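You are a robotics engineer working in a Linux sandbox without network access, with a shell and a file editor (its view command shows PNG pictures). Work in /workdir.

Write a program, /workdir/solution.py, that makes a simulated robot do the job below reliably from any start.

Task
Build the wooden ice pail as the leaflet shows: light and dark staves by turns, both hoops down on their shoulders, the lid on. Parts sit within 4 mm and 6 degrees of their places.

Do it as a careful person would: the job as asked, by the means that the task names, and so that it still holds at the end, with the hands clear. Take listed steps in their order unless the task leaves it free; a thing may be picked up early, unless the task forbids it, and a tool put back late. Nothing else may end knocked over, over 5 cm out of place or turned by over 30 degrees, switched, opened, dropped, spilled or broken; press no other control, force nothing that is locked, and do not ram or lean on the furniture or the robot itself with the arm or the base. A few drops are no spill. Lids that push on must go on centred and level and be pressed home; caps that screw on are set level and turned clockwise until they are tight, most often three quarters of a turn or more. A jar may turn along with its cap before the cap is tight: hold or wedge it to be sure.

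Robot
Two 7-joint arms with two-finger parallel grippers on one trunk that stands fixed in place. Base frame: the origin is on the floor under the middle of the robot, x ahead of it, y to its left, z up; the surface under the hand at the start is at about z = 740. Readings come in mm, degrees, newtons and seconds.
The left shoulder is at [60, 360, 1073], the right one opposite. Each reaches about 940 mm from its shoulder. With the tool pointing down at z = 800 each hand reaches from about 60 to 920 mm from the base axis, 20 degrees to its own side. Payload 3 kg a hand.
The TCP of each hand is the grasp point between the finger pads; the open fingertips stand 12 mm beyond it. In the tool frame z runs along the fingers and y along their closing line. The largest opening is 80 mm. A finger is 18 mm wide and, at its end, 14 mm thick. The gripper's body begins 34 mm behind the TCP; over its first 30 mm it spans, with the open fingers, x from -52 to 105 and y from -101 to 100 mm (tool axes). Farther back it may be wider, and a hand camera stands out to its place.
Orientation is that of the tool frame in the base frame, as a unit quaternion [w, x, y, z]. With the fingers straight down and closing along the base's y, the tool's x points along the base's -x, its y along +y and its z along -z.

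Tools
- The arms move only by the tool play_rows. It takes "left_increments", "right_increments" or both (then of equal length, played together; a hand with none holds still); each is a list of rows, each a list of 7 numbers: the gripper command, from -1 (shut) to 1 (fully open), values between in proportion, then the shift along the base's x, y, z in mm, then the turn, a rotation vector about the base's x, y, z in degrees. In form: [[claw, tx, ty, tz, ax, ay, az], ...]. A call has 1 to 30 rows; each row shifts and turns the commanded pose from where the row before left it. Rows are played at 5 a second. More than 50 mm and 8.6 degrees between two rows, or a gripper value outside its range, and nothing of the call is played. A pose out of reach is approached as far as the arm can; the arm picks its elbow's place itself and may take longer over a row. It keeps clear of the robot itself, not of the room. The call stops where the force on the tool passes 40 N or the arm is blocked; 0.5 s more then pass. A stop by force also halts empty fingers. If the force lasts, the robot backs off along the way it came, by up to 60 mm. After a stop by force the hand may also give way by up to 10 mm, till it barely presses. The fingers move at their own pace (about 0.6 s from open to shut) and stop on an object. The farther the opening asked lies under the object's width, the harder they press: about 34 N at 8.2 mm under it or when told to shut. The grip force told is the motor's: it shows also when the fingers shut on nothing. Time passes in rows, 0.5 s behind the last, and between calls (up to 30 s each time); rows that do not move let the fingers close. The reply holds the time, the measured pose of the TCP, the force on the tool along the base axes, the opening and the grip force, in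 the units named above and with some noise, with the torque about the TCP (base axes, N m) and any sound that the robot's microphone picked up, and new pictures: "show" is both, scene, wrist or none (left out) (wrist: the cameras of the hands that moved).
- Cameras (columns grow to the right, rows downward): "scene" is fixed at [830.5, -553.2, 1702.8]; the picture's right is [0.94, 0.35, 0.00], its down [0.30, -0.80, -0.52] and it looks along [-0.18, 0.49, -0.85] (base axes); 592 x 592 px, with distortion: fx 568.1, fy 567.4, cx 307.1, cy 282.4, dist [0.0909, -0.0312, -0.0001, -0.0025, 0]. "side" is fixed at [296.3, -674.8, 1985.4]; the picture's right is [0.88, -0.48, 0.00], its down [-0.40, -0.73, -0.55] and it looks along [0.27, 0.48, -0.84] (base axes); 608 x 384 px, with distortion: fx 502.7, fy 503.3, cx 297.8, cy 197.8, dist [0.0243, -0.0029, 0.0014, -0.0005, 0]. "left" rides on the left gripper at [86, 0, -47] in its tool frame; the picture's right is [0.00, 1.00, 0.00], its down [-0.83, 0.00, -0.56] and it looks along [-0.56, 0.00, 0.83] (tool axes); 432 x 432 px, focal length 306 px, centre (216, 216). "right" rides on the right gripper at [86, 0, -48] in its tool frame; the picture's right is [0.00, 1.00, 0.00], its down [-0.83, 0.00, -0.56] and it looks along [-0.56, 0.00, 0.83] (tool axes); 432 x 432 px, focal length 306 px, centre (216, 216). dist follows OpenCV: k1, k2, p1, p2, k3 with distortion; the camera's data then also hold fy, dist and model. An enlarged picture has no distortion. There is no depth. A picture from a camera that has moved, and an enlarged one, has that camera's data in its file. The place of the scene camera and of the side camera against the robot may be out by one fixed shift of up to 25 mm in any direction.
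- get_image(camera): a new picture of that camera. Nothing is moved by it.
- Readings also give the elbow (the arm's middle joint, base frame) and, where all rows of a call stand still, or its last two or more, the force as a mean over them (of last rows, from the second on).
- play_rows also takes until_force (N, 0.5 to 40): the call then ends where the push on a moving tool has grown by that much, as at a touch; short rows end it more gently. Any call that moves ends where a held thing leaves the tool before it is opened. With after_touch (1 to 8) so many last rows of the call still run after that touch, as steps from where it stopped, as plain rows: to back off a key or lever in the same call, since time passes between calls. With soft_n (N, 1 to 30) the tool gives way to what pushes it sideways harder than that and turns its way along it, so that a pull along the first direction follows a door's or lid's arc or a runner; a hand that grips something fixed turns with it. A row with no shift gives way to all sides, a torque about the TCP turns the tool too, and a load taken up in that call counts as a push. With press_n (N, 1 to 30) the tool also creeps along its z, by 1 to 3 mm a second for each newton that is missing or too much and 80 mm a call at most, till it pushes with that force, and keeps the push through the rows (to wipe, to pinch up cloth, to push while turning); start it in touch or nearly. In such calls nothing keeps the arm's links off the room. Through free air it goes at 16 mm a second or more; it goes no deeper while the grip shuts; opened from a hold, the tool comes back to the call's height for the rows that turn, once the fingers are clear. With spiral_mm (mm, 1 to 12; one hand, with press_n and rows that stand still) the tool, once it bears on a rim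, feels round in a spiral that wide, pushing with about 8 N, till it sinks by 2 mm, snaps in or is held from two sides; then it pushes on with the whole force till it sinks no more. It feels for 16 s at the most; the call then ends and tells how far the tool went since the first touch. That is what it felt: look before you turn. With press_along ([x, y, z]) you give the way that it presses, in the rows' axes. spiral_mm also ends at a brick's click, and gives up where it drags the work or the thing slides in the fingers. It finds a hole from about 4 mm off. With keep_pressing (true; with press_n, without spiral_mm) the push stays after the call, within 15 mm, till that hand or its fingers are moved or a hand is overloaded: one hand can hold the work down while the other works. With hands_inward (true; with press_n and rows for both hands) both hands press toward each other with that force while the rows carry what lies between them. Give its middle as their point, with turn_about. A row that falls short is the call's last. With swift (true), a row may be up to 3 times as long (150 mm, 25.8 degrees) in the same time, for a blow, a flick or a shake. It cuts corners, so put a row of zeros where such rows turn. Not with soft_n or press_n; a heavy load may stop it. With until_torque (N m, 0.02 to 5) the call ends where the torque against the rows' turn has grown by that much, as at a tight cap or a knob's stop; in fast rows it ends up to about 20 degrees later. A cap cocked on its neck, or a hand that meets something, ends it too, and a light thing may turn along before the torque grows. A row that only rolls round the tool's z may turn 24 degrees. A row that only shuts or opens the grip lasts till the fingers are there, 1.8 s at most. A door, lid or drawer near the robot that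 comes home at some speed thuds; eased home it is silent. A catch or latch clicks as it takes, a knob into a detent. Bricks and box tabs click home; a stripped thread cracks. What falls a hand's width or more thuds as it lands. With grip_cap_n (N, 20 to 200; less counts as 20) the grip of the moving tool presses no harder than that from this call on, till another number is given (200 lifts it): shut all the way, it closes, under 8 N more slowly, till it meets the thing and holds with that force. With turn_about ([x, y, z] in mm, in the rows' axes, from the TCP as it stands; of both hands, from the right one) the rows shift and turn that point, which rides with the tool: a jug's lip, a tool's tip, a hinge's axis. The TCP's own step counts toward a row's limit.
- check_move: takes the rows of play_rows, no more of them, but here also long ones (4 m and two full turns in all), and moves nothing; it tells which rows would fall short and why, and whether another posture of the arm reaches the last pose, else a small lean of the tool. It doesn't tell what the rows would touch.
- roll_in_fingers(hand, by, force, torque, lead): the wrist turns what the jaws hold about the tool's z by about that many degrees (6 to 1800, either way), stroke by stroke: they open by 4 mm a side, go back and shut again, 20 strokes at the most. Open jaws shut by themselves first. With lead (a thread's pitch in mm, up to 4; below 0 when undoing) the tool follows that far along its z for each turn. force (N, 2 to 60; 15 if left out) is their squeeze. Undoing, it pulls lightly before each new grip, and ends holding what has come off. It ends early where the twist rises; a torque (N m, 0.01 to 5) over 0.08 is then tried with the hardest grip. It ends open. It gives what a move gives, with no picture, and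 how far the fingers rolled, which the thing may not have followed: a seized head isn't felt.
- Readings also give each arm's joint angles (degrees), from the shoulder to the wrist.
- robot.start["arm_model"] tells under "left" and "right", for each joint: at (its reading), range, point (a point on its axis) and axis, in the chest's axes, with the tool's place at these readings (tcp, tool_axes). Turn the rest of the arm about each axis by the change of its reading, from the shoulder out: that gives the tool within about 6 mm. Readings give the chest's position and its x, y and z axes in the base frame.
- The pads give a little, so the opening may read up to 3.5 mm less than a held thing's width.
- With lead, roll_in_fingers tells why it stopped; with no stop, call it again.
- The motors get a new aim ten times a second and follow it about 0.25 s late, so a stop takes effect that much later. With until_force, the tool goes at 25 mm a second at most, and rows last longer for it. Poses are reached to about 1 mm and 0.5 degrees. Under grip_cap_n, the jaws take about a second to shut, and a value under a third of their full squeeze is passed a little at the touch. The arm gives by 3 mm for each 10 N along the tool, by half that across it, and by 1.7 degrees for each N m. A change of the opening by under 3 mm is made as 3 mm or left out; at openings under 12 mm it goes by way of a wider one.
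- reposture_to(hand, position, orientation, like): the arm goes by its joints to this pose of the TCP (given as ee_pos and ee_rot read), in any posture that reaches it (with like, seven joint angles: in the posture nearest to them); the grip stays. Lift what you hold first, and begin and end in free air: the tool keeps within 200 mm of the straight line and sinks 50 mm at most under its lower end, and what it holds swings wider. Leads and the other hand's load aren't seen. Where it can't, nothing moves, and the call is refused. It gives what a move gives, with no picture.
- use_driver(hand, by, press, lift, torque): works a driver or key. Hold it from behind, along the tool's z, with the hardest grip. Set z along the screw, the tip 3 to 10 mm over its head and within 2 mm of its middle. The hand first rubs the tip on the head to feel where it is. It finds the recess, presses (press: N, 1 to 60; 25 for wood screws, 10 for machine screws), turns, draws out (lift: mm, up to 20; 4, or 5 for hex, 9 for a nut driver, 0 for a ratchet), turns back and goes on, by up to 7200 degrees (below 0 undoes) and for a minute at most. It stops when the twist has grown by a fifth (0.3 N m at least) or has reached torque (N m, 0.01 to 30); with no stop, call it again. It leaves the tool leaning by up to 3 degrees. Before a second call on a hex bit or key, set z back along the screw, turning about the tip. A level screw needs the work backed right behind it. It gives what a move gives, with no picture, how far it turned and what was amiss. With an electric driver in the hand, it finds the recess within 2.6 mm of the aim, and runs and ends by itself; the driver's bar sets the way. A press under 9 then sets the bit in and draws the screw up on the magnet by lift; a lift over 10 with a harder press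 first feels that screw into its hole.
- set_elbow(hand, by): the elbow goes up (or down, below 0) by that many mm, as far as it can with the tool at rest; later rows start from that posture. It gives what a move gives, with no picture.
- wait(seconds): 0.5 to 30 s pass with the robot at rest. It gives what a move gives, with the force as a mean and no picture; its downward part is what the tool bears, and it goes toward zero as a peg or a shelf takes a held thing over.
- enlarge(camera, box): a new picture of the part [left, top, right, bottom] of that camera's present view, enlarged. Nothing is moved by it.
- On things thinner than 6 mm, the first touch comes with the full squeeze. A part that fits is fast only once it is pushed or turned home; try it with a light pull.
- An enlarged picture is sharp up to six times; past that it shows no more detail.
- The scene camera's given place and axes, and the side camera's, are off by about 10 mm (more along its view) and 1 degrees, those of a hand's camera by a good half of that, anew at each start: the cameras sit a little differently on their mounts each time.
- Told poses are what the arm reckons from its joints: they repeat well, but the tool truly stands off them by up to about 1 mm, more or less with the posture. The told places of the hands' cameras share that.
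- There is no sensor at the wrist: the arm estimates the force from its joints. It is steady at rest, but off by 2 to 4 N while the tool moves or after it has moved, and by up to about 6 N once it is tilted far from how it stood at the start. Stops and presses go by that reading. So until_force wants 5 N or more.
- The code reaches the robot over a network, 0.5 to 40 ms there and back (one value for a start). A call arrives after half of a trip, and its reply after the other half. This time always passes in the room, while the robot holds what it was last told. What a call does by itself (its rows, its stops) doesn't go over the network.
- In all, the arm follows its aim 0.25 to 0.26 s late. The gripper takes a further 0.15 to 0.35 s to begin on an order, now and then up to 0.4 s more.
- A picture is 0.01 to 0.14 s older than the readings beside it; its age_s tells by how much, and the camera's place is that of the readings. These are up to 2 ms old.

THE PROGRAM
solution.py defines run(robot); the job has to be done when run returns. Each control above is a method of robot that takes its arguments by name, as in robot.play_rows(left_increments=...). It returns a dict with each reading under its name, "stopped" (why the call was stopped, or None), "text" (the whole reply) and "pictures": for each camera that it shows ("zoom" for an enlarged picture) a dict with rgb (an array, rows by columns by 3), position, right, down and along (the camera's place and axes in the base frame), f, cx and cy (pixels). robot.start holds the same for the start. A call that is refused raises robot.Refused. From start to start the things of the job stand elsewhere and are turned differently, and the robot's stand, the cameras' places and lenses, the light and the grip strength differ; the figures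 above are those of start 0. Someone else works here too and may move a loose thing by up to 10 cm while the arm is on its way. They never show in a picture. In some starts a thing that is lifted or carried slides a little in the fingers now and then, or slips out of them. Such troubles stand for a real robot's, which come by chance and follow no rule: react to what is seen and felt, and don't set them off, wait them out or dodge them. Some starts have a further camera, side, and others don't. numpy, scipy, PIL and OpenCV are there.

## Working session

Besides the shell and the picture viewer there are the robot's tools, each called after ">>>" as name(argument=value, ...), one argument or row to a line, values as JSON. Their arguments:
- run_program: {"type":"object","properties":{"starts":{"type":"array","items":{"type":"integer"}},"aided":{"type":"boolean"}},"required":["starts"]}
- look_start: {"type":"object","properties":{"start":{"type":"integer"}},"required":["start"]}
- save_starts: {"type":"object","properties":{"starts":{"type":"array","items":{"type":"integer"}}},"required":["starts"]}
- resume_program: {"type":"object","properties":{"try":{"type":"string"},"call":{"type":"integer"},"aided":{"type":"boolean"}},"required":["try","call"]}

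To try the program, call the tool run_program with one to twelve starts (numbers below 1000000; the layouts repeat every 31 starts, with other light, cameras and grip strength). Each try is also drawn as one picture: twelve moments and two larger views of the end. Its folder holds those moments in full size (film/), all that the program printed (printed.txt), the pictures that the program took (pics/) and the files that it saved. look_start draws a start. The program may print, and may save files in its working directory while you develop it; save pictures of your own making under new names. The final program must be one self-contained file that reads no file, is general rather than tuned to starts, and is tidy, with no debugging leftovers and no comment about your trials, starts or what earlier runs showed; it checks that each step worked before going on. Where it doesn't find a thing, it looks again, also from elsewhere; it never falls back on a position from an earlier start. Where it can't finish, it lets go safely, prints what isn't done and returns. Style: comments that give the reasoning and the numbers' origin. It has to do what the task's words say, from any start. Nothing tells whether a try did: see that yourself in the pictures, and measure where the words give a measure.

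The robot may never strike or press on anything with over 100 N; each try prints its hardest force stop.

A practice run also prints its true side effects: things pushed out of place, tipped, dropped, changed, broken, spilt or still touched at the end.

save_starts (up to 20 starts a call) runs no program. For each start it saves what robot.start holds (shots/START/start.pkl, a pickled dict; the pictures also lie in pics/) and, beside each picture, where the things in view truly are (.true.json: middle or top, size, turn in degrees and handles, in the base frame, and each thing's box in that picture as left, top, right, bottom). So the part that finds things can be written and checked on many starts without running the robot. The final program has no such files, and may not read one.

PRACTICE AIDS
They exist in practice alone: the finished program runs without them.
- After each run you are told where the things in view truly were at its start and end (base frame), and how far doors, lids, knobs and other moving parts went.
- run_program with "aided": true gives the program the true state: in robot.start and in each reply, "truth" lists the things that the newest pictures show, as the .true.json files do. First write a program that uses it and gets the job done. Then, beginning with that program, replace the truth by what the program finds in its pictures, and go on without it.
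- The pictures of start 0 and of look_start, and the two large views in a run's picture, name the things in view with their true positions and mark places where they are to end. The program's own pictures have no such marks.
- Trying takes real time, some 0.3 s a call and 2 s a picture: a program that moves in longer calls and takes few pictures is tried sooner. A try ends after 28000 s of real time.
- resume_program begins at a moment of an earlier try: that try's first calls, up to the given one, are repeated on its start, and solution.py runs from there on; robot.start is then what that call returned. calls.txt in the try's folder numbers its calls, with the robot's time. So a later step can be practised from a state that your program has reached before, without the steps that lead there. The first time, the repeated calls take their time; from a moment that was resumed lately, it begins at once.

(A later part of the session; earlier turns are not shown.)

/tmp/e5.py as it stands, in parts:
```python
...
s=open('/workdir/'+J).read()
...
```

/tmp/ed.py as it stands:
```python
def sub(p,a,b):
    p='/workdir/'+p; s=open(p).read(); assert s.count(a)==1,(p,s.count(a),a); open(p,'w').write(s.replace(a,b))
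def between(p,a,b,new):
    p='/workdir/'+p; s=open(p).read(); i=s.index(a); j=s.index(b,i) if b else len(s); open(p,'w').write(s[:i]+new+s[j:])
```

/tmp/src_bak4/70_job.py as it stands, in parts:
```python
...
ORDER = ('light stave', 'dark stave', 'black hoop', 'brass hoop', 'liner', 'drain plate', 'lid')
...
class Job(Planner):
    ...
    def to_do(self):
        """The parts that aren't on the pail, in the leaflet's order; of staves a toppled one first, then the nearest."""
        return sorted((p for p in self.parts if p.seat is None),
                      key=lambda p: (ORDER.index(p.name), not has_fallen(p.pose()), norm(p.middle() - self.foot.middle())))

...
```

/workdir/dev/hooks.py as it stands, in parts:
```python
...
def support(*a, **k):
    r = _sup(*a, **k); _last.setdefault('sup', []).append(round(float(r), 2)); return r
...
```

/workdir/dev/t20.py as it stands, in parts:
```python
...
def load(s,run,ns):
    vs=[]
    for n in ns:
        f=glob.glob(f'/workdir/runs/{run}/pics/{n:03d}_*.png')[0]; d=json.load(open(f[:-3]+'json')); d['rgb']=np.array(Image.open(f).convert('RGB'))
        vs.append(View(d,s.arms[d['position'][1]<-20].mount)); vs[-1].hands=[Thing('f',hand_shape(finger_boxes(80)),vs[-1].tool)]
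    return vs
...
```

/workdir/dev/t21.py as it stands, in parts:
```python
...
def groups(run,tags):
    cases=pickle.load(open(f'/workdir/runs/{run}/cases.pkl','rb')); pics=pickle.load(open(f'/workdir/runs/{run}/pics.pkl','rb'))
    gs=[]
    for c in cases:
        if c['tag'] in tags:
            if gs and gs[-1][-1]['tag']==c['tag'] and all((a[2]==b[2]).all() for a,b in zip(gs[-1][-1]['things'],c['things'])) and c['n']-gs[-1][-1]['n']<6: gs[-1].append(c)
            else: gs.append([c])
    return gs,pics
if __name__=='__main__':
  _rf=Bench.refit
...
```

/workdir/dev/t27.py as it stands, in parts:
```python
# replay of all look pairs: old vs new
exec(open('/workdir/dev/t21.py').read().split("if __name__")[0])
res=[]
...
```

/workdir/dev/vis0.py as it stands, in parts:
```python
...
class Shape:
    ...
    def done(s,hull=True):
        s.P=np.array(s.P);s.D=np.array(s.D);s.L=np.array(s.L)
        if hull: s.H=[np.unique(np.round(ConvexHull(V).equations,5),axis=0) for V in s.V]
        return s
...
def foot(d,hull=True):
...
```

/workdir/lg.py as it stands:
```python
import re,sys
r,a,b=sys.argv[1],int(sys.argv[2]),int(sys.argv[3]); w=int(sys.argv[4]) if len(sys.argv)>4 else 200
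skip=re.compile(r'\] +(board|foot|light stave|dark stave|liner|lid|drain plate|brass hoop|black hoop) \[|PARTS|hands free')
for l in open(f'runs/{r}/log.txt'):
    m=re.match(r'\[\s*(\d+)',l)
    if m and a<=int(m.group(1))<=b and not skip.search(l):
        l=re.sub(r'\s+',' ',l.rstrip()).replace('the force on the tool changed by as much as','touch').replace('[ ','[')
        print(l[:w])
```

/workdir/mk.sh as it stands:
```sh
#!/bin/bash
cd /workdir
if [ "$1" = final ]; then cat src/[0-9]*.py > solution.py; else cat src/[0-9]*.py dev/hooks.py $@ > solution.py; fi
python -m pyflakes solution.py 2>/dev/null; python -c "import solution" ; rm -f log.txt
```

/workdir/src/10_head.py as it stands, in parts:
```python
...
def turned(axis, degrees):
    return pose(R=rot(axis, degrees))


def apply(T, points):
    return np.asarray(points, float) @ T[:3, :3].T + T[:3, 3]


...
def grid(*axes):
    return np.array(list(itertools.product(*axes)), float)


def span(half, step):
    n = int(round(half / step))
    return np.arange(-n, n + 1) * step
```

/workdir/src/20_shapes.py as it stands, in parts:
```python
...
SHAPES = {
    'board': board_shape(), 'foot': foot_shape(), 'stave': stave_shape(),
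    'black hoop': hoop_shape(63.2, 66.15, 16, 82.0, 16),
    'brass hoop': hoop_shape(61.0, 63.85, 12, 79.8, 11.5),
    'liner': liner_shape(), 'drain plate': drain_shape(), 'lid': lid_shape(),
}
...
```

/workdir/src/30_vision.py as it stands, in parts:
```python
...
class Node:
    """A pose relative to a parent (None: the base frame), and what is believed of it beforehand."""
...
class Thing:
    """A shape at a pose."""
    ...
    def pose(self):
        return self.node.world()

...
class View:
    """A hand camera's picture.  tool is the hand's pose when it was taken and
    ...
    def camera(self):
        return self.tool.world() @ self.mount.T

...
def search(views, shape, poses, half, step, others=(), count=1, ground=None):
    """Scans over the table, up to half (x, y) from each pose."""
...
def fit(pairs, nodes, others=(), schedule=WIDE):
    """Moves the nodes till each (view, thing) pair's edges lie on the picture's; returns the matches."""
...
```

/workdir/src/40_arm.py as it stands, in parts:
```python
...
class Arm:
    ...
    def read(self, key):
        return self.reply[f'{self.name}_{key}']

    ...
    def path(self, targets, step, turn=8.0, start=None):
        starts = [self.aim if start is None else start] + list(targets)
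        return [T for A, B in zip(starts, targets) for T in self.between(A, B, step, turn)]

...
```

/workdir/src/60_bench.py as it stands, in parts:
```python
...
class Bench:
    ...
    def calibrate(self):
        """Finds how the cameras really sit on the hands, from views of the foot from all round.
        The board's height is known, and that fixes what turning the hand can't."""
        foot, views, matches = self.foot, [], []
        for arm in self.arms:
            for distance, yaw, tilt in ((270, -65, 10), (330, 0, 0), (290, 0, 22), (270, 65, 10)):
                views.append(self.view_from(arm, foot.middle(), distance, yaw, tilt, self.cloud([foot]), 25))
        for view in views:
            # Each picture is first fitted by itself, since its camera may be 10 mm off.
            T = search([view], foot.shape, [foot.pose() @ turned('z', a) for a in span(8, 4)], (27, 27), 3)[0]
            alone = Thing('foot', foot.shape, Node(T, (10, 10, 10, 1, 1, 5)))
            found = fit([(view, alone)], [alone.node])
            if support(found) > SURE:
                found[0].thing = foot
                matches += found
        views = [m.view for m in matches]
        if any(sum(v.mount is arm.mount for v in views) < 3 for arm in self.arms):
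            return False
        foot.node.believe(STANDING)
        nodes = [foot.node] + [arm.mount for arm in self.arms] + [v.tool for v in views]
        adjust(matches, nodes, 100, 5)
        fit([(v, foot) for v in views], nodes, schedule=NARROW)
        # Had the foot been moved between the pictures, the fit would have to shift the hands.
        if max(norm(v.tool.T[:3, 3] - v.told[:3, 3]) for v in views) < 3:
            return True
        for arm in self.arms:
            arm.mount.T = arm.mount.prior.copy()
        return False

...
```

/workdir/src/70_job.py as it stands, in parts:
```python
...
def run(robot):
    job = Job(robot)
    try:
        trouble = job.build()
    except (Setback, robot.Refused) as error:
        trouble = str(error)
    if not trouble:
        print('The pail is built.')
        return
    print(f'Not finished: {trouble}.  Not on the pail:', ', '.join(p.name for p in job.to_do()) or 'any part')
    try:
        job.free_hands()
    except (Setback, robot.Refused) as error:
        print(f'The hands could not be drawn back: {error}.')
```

View /workdir/v/a.png

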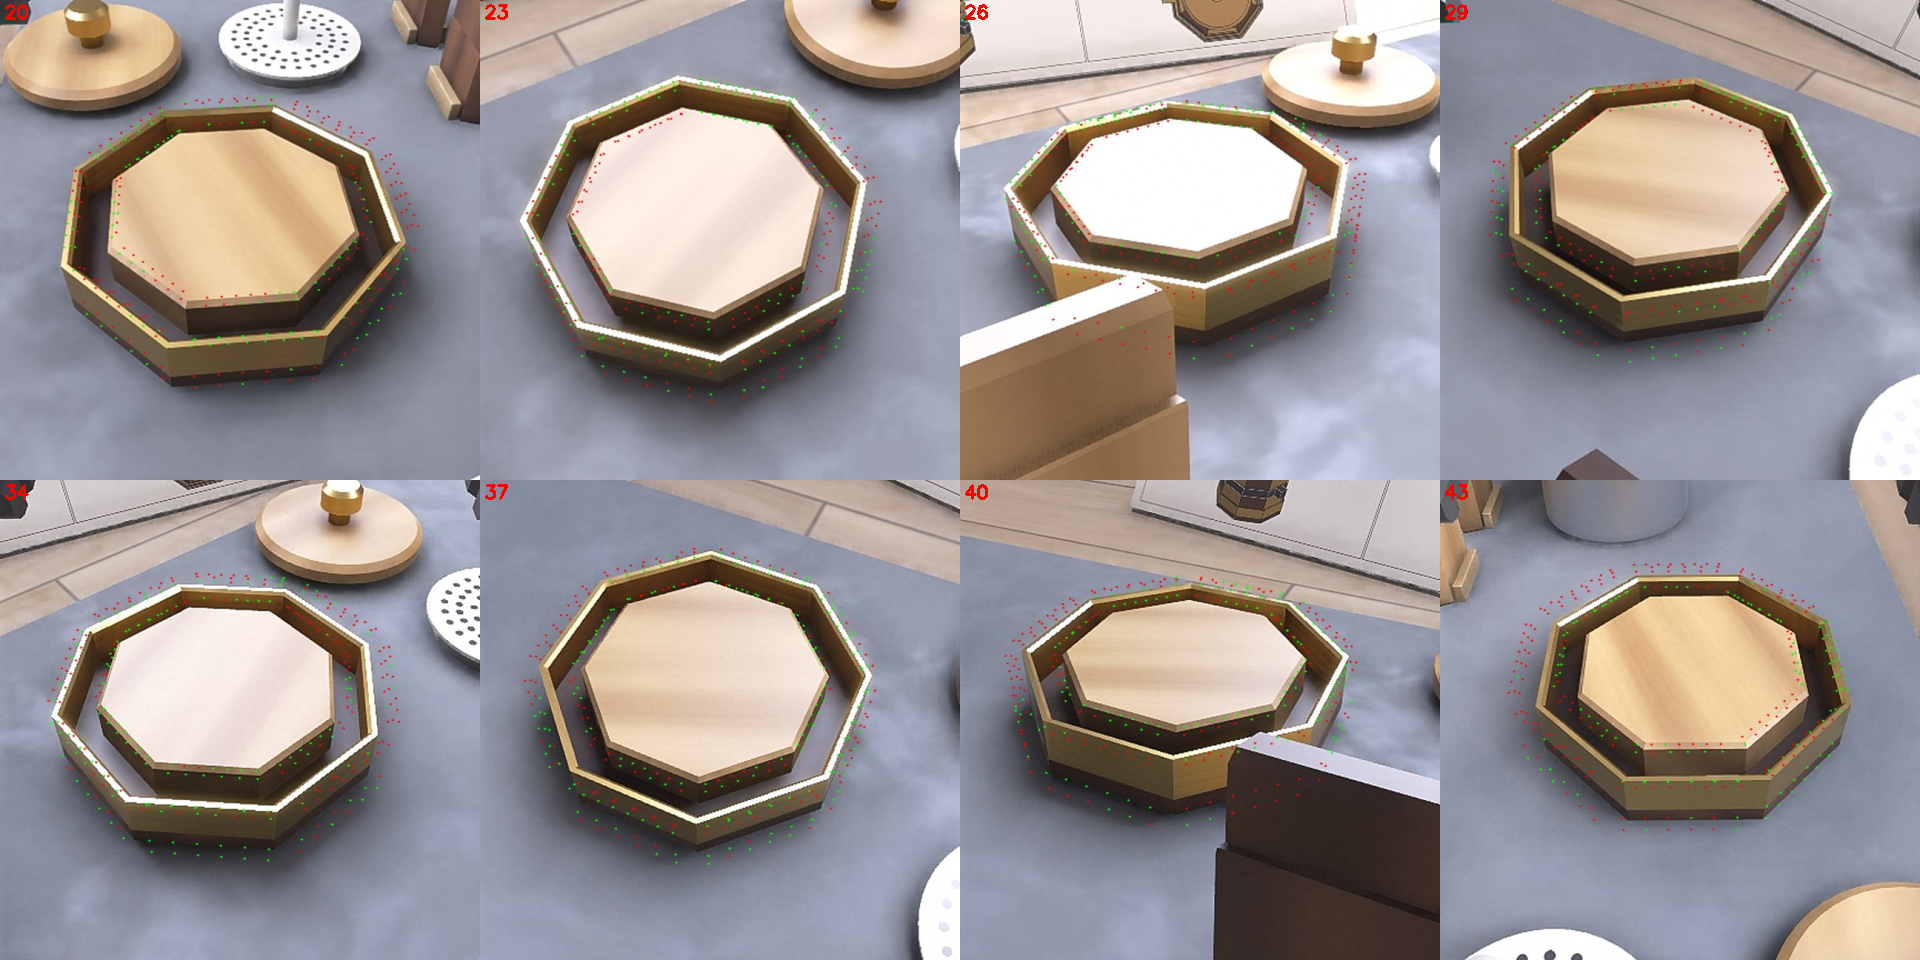

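```bash
cd /workdir && cat > /tmp/cal.py <<'E'
import re,glob,numpy as np
np.set_printoptions(precision=2,suppress=True,linewidth=170)
seen={}
for f in sorted(glob.glob('/workdir/runs/0[234]*/log.txt')):
    for l in open(f):
        if 'calib True' in l:
            a=re.findall(r'array\(\[([^\]]*)\]',l)
            try: seen[f.split('start')[1].split('/')[0]]=[[float(x) for x in s.split(',')] for s in a]
            except: pass
            break
A=np.array([r for v in seen.values() for r in v]); print(len(A)); print(A.mean(0),A.std(0)); print(A.min(0),A.max(0))
print(np.sort(A[:,2]))
E
python /tmp/cal.py; cat > dev/t28.py <<'E'
exec(open('/workdir/dev/t21.py').read().split("if __name__")[0])
run='042_start75'
cases=pickle.load(open(f'/workdir/runs/{run}/cases.pkl','rb')); pics=pickle.load(open(f'/workdir/runs/{run}/pics.pkl','rb'))
for c in cases:
    if 18<c['n']<45:
        p=pics[c['pic']][1]; v=View(p,c['tool'],Node(c['mount'],(7,7,7,.7,.7,.7)))
        F=pose((765,-29,749)); sh=SHAPES['foot']
        t=time.time()
        ray=apply(F,sh.middle)-v.camera()[:3,3]; ray/=norm(ray)
        Ts=search([v],sh,[pose(d*ray)@F@turned('z',a) for a in span(8,4) for d in span(36,9)],(27,27),3)
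        alone=Thing('foot',sh,Node(Ts[0],(10,10,10,1,1,5))); m=fit([(v,alone)],[alone.node])
        print(c['n'],c['arm'],p['f'],'%.2f'%support(m),(alone.pose()[:3,3]-F[:3,3])@v.camera()[:3,:3],'%.1f'%(time.time()-t))
E
OMP_NUM_THREADS=1 python dev/t28.py
```

```text
118
[-0.06  0.68 -0.32  0.09 -0.01 -0.02] [3.51 3.   7.22 0.35 0.33 0.31]
[-10.51  -8.49 -14.71  -0.92  -1.01  -0.87] [ 7.82  8.38 14.89  0.91  0.73  0.64]
[-14.71 -14.1  -13.51 -13.26 -11.78 -11.71 -11.22 -11.01 -10.46 -10.11  -9.51  -9.37  -9.3   -9.17  -9.14  -9.1   -9.1   -8.92  -8.64  -8.46  -8.36  -8.2   -7.88  -7.79
  -7.05  -6.97  -6.66  -6.63  -6.49  -6.46  -6.46  -6.36  -5.84  -5.36  -5.19  -5.12  -5.11  -4.97  -4.76  -4.46  -4.41  -3.68  -3.55  -2.81  -2.67  -2.24  -1.92  -1.43
  -1.3   -1.26  -1.08  -0.93  -0.88  -0.81  -0.67  -0.33  -0.3   -0.07  -0.03   0.05   0.22   0.26   0.38   0.48   0.54   0.88   0.9    1.06   1.08   1.13   1.18   1.5
   1.64   1.72   2.05   2.53   2.7    2.7    3.12   3.24   3.44   3.56   3.67   3.91   4.45   4.73   5.08   5.18   5.18   5.27   5.33   5.44   5.46   5.58   5.69   5.77
   6.55   6.57   6.74   7.04   7.1    7.26   7.34   7.7    9.01   9.01   9.17  10.18  10.86  11.54  11.54  12.09  12.87  14.01  14.07  14.59  14.64  14.89]
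20 left 550.5 0.93 [-0.89 -0.   12.82] 0.4
23 left 691.8 0.88 [-0.78  0.66 13.09] 0.4
26 left 611.7 0.87 [-1.03  0.35 13.33] 0.3
29 left 555.2 0.90 [-1.85  0.66 12.88] 0.5
34 right 550.5 0.94 [-1.49 -3.11 20.74] 0.4
37 right 688.2 0.90 [-1.7  -2.82 20.73] 0.4
40 right 611.7 0.89 [-1.29 -2.93 20.7 ] 0.5
43 right 550.5 0.93 [-1.66 -2.97 20.47] 0.5
```

```bash
cd /workdir && python - <<'E'
import sys; sys.path.insert(0,'/tmp')
from ed import *
sub('src/60_bench.py', """            # Each picture is first fitted by itself, since its camera may be 10 mm off.
            T = search([view], foot.shape, [foot.pose() @ turned('z', a) for a in span(8, 4)], (27, 27), 3)[0]
""", """            # Each picture is first fitted by itself: its camera may be 10 mm off, and 25 mm along its view.
            poses = [pose(depth * view.camera()[:3, 2]) @ foot.pose() @ turned('z', turn)
                     for depth, turn in grid(span(27, 9), span(8, 4))]
            T = search([view], foot.shape, poses, (30, 30), 3)[0]
""")
E
grep -h "SETBACK" runs/02[25]_*/log.txt runs/03[02]_*/log.txt runs/04[12]_*/log.txt | sed 's/.*SETBACK in //; s/\[.*//; s/stopped in row [0-9]* //' | cut -c1-100 | sort | uniq -c | sort -rn; python lg.py 042_start82 352 450 250; grep " meas " runs/042_start82/log.txt | awk -F'[][]' '{print}' | sed -n '17,30p' | cut -c1-230
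```

```text
     26 set_aside no way to move the black hoop 
     15 add dropped on purpose 
     14 add the dark stave does not go in 
     13 take the fingers missed the lid 
     13 set_aside no way to move the liner 
     13 set_aside no way to move the lid 
     13 set_aside no way to move the drain plate 
     13 set_aside no way to move the brass hoop 
     13 lift the left arm was stopped on its way: (left hand): the held thing left the tool; the commanded p
     13 lift dropped on purpose 
      6 lift the right arm was stopped on its way: (right hand): the held thing left the tool; the commanded
      6 add the black hoop does not go in 
      5 take the liner is not where it was 
      4 take the lid is not where it was 
      2 set_down dropped on purpose 
      2 measure the lid is not seen in the fingers 
      2 add the left arm was stopped on its way: (left hand): the held thing left the tool; the commanded po
      1 take the dark stave is not where it was 
      1 take the brass hoop is not where it was 
      1 take the black hoop is not where it was 
      1 survey the parts were not all found 
      1 put_back the left arm was stopped on its way: (left hand): the force on the tool passed its limit at
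      1 measure the black hoop is not seen in the fingers 
      1 lift the brass hoop did not come up: (right hand): the held thing left the tool; the commanded pose 
      1 inspect a part has come off the pail 
      1 hand_over the second hand missed the dark stave 
[354 t 549.9] look black hoop True [763.37 363.95 749.34 0.01 -0.05 149.56] [0.75, 0.74]
[357 t 554.2] took black hoop w 15.8 f 36.7 inhand [0.92 0.11 -0.39 -0.05 -0.11 -0.1 ] [] F [-2.3, 0.3, 0.4]
[371 t 575.6] STOP row 7 (left hand): touch w [-1.3, -1.0, -3.5] [656.2, -40.9, 830.3] w 15.8 []
[371 t 575.6] lower False off [0.34 0.39 12.52 -0. -0.22 -0.04] F [-1.3, -1.0, -3.5] [-0.12, 0.09, -0.22]
[387 t 595.6] STOP row 5 (left hand): touch w [-1.1, 0.3, -1.8] [657.1, -40.1, 821.2] w 15.8 []
[387 t 595.6] lower False off [-0.86 -0.47 3.48 -0.16 0.08 0.09] F [-1.1, 0.3, -1.8] [-0.02, 0.01, 0.07]
[403 t 615.6] STOP row 6 (left hand): touch w [-0.7, 0.5, 0.0] [656.4, -40.4, 821.3] w 15.8 []
[403 t 615.6] lower False off [0.02 -0.41 3.8 0.22 0.28 0.17] F [-0.7, 0.5, 0.0] [0.03, 0.04, 0.1]
[407 t 621.7] SETBACK in add the black hoop does not go in []
[408 t 622.4] put back
[438 t 683.2] again black hoop found [765.62 364.48 756.89] lean 1 xz -0.00 [0.7, 0.7, 0.7, 0.64, 0.64, 0.63]
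[438 t 683.2] === add black hoop
[439 t 683.2] plan black hoop left dislike 26 slot 0 [731.87 -19.37] yaw -30>15 tilt 17>17 stretch 521 597 []
[443 t 718.4] look black hoop True [766.11 363.54 749.08 0.09 -0.2 -30.1 ] [0.76, 0.76]
[447 t 725.7] look black hoop True [766.29 363.56 748.95 0.06 -0.03 -30.09] [0.75, 0.73]
[450 t 730.0] took black hoop w 15.8 f 37.1 inhand [0.06 0.31 -0.02 0.29 -0.06 0.43] [] F [-0.9, 1.0, -0.2]
[ 332 t 516.8]    meas False off [ 6.31  0.57 25.19  0.11  0.33 -0.55] inhand [ 0.68 -0.12  0.15  0.73  0.13 -0.11] foot [732.23 -19.95 749.18  14.95] [0.77] F [-2.0, -1.1, -0.9]
[ 363 t 563.9]    meas True off [ -3.55  -0.26 141.13   0.56  -0.21  -0.41] inhand [-0.25 -0.11  0.22  0.41  0.12 -0.01] foot [731.84 -20.31 749.38  14.98] [0.83, 0.86, 0.76, 0.76] F [-0.7, 1.4, -3.1]
[ 367 t 569.7]    meas False off [-0.25 -1.32 47.26 -0.03 -0.08  0.17] inhand [-0.25 -0.11  0.22  0.41  0.12 -0.01] foot [732.32 -20.56 748.77  14.85] [0.79] F [0.1, -0.1, -2.0]
[ 378 t 582.2]    meas True off [ -2.45  -1.04 108.33  -0.22  11.66   0.11] inhand [  0.33  -0.06  -0.24   0.08 -11.28  -0.07] foot [731.79 -20.34 749.42  15.03] [0.81, 0.79, 0.24, 0.69, 0.68] F [-0.8, 0.9, -3.4]
[ 382 t 588.3]    meas False off [-0.4  -0.63 47.64 -0.17  0.38  0.05] inhand [  0.33  -0.06  -0.24   0.08 -11.28  -0.07] foot [731.68 -20.56 749.55  14.94] [0.83] F [-0.2, -0.2, -2.7]
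[ 394 t 602.6]    meas True off [ 0.33 -0.13 91.57  0.16  0.37  0.03] inhand [  0.35  -0.1    0.    -0.   -11.53  -0.06] foot [731.67 -20.47 749.4   14.98] [0.81, 0.81, 0.77, 0.54] F [-1.1, -0.1, -4.9]
[ 398 t 608.2]    meas False off [ 0.15 -0.02 46.85  0.15  0.06  0.05] inhand [  0.35  -0.1    0.    -0.   -11.53  -0.06] foot [731.85 -20.55 749.34  14.96] [0.83] F [0.0, 0.5, -2.4]
[ 456 t 739.5]    meas True off [  1.4    1.29 141.63   0.4    0.35   0.66] inhand [-0.98  0.13 -0.89 -0.1   0.38 -0.09] foot [731.59 -20.48 748.82  15.07] [0.83, 0.84, 0.74, 0.74] F [-1.3, -0.7, -4.0]
[ 460 t 746.2]    meas False off [-1.06 -0.22 46.94 -0.01 -0.05  0.18] inhand [-0.98  0.13 -0.89 -0.1   0.38 -0.09] foot [732.62 -20.32 748.61  15.07] [0.78] F [-1.4, 0.2, -2.1]
[ 491 t 796.4]    meas True off [-1.04  0.54 98.26  0.17  0.3   0.09] inhand [ 0.65 -0.08 -0.02  0.04 -0.37  0.1 ] foot [732.14 -19.95 749.26  15.12] [0.84, 0.72, 0.75, 0.74] F [-1.2, 0.7, -3.6]
[ 496 t 802.6]    meas True off [-0.87  0.06 28.06  0.1  -0.05  0.1 ] inhand [ 0.29 -0.07  0.11 -0.03 -0.3   0.19] foot [732.05 -19.9  749.12  15.03] [0.81, 0.68, 0.77, 0.39] F [-0.4, -0.5, -3.5]
[ 558 t 924.0]    meas True off [ -1.54  -1.07 119.57  -0.3    0.24  -0.3 ] inhand [ 0.45 -0.06 -0.76  0.04 -0.03 -0.  ] foot [732.97 -20.31 748.97  15.04] [0.7, 0.74, 0.65, 0.65, 0.63] F [-0.9, 1.1, -3.3]
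[ 563 t 930.4]    meas True off [-0.4  -0.18 94.07 -0.31 -0.17 -0.38] inhand [ 0.45 -0.06 -0.72  0.05  0.05 -0.  ] foot [732.85 -20.26 749.16  15.11] [0.73, 0.74, 0.65, 0.65] F [-1.9, 0.1, -1.2]
[ 593 t 978.8]    meas True off [  1.74  -0.54 128.05   0.34   0.41  -0.23] inhand [ 0.33 -0.1  -0.63 -0.28  0.17  0.  ] foot [732.82 -20.1  749.4   15.35] [0.77, 0.74, 0.79, 0.52] F [-1.5, 0.1, -1.3]
```

```bash
cd /workdir && python - <<'E'
import sys; sys.path.insert(0,'/tmp')
from ed import *
sub('src/70_job.py', """    print(f'Not finished: {trouble}.  Not on the pail:', ', '.join(p.name for p in job.to_do()) or 'any part')
""", """    done = [p.name for p in job.parts if p.seat is not None]
    left = [name for name in ORDER for _ in range((4 if name.endswith('stave') else 1) - done.count(name))]
    print(f'Not finished: {trouble}.  Not on the pail: {", ".join(left)}.')
""")
E
./mk.sh
```

```text
(no output)
```

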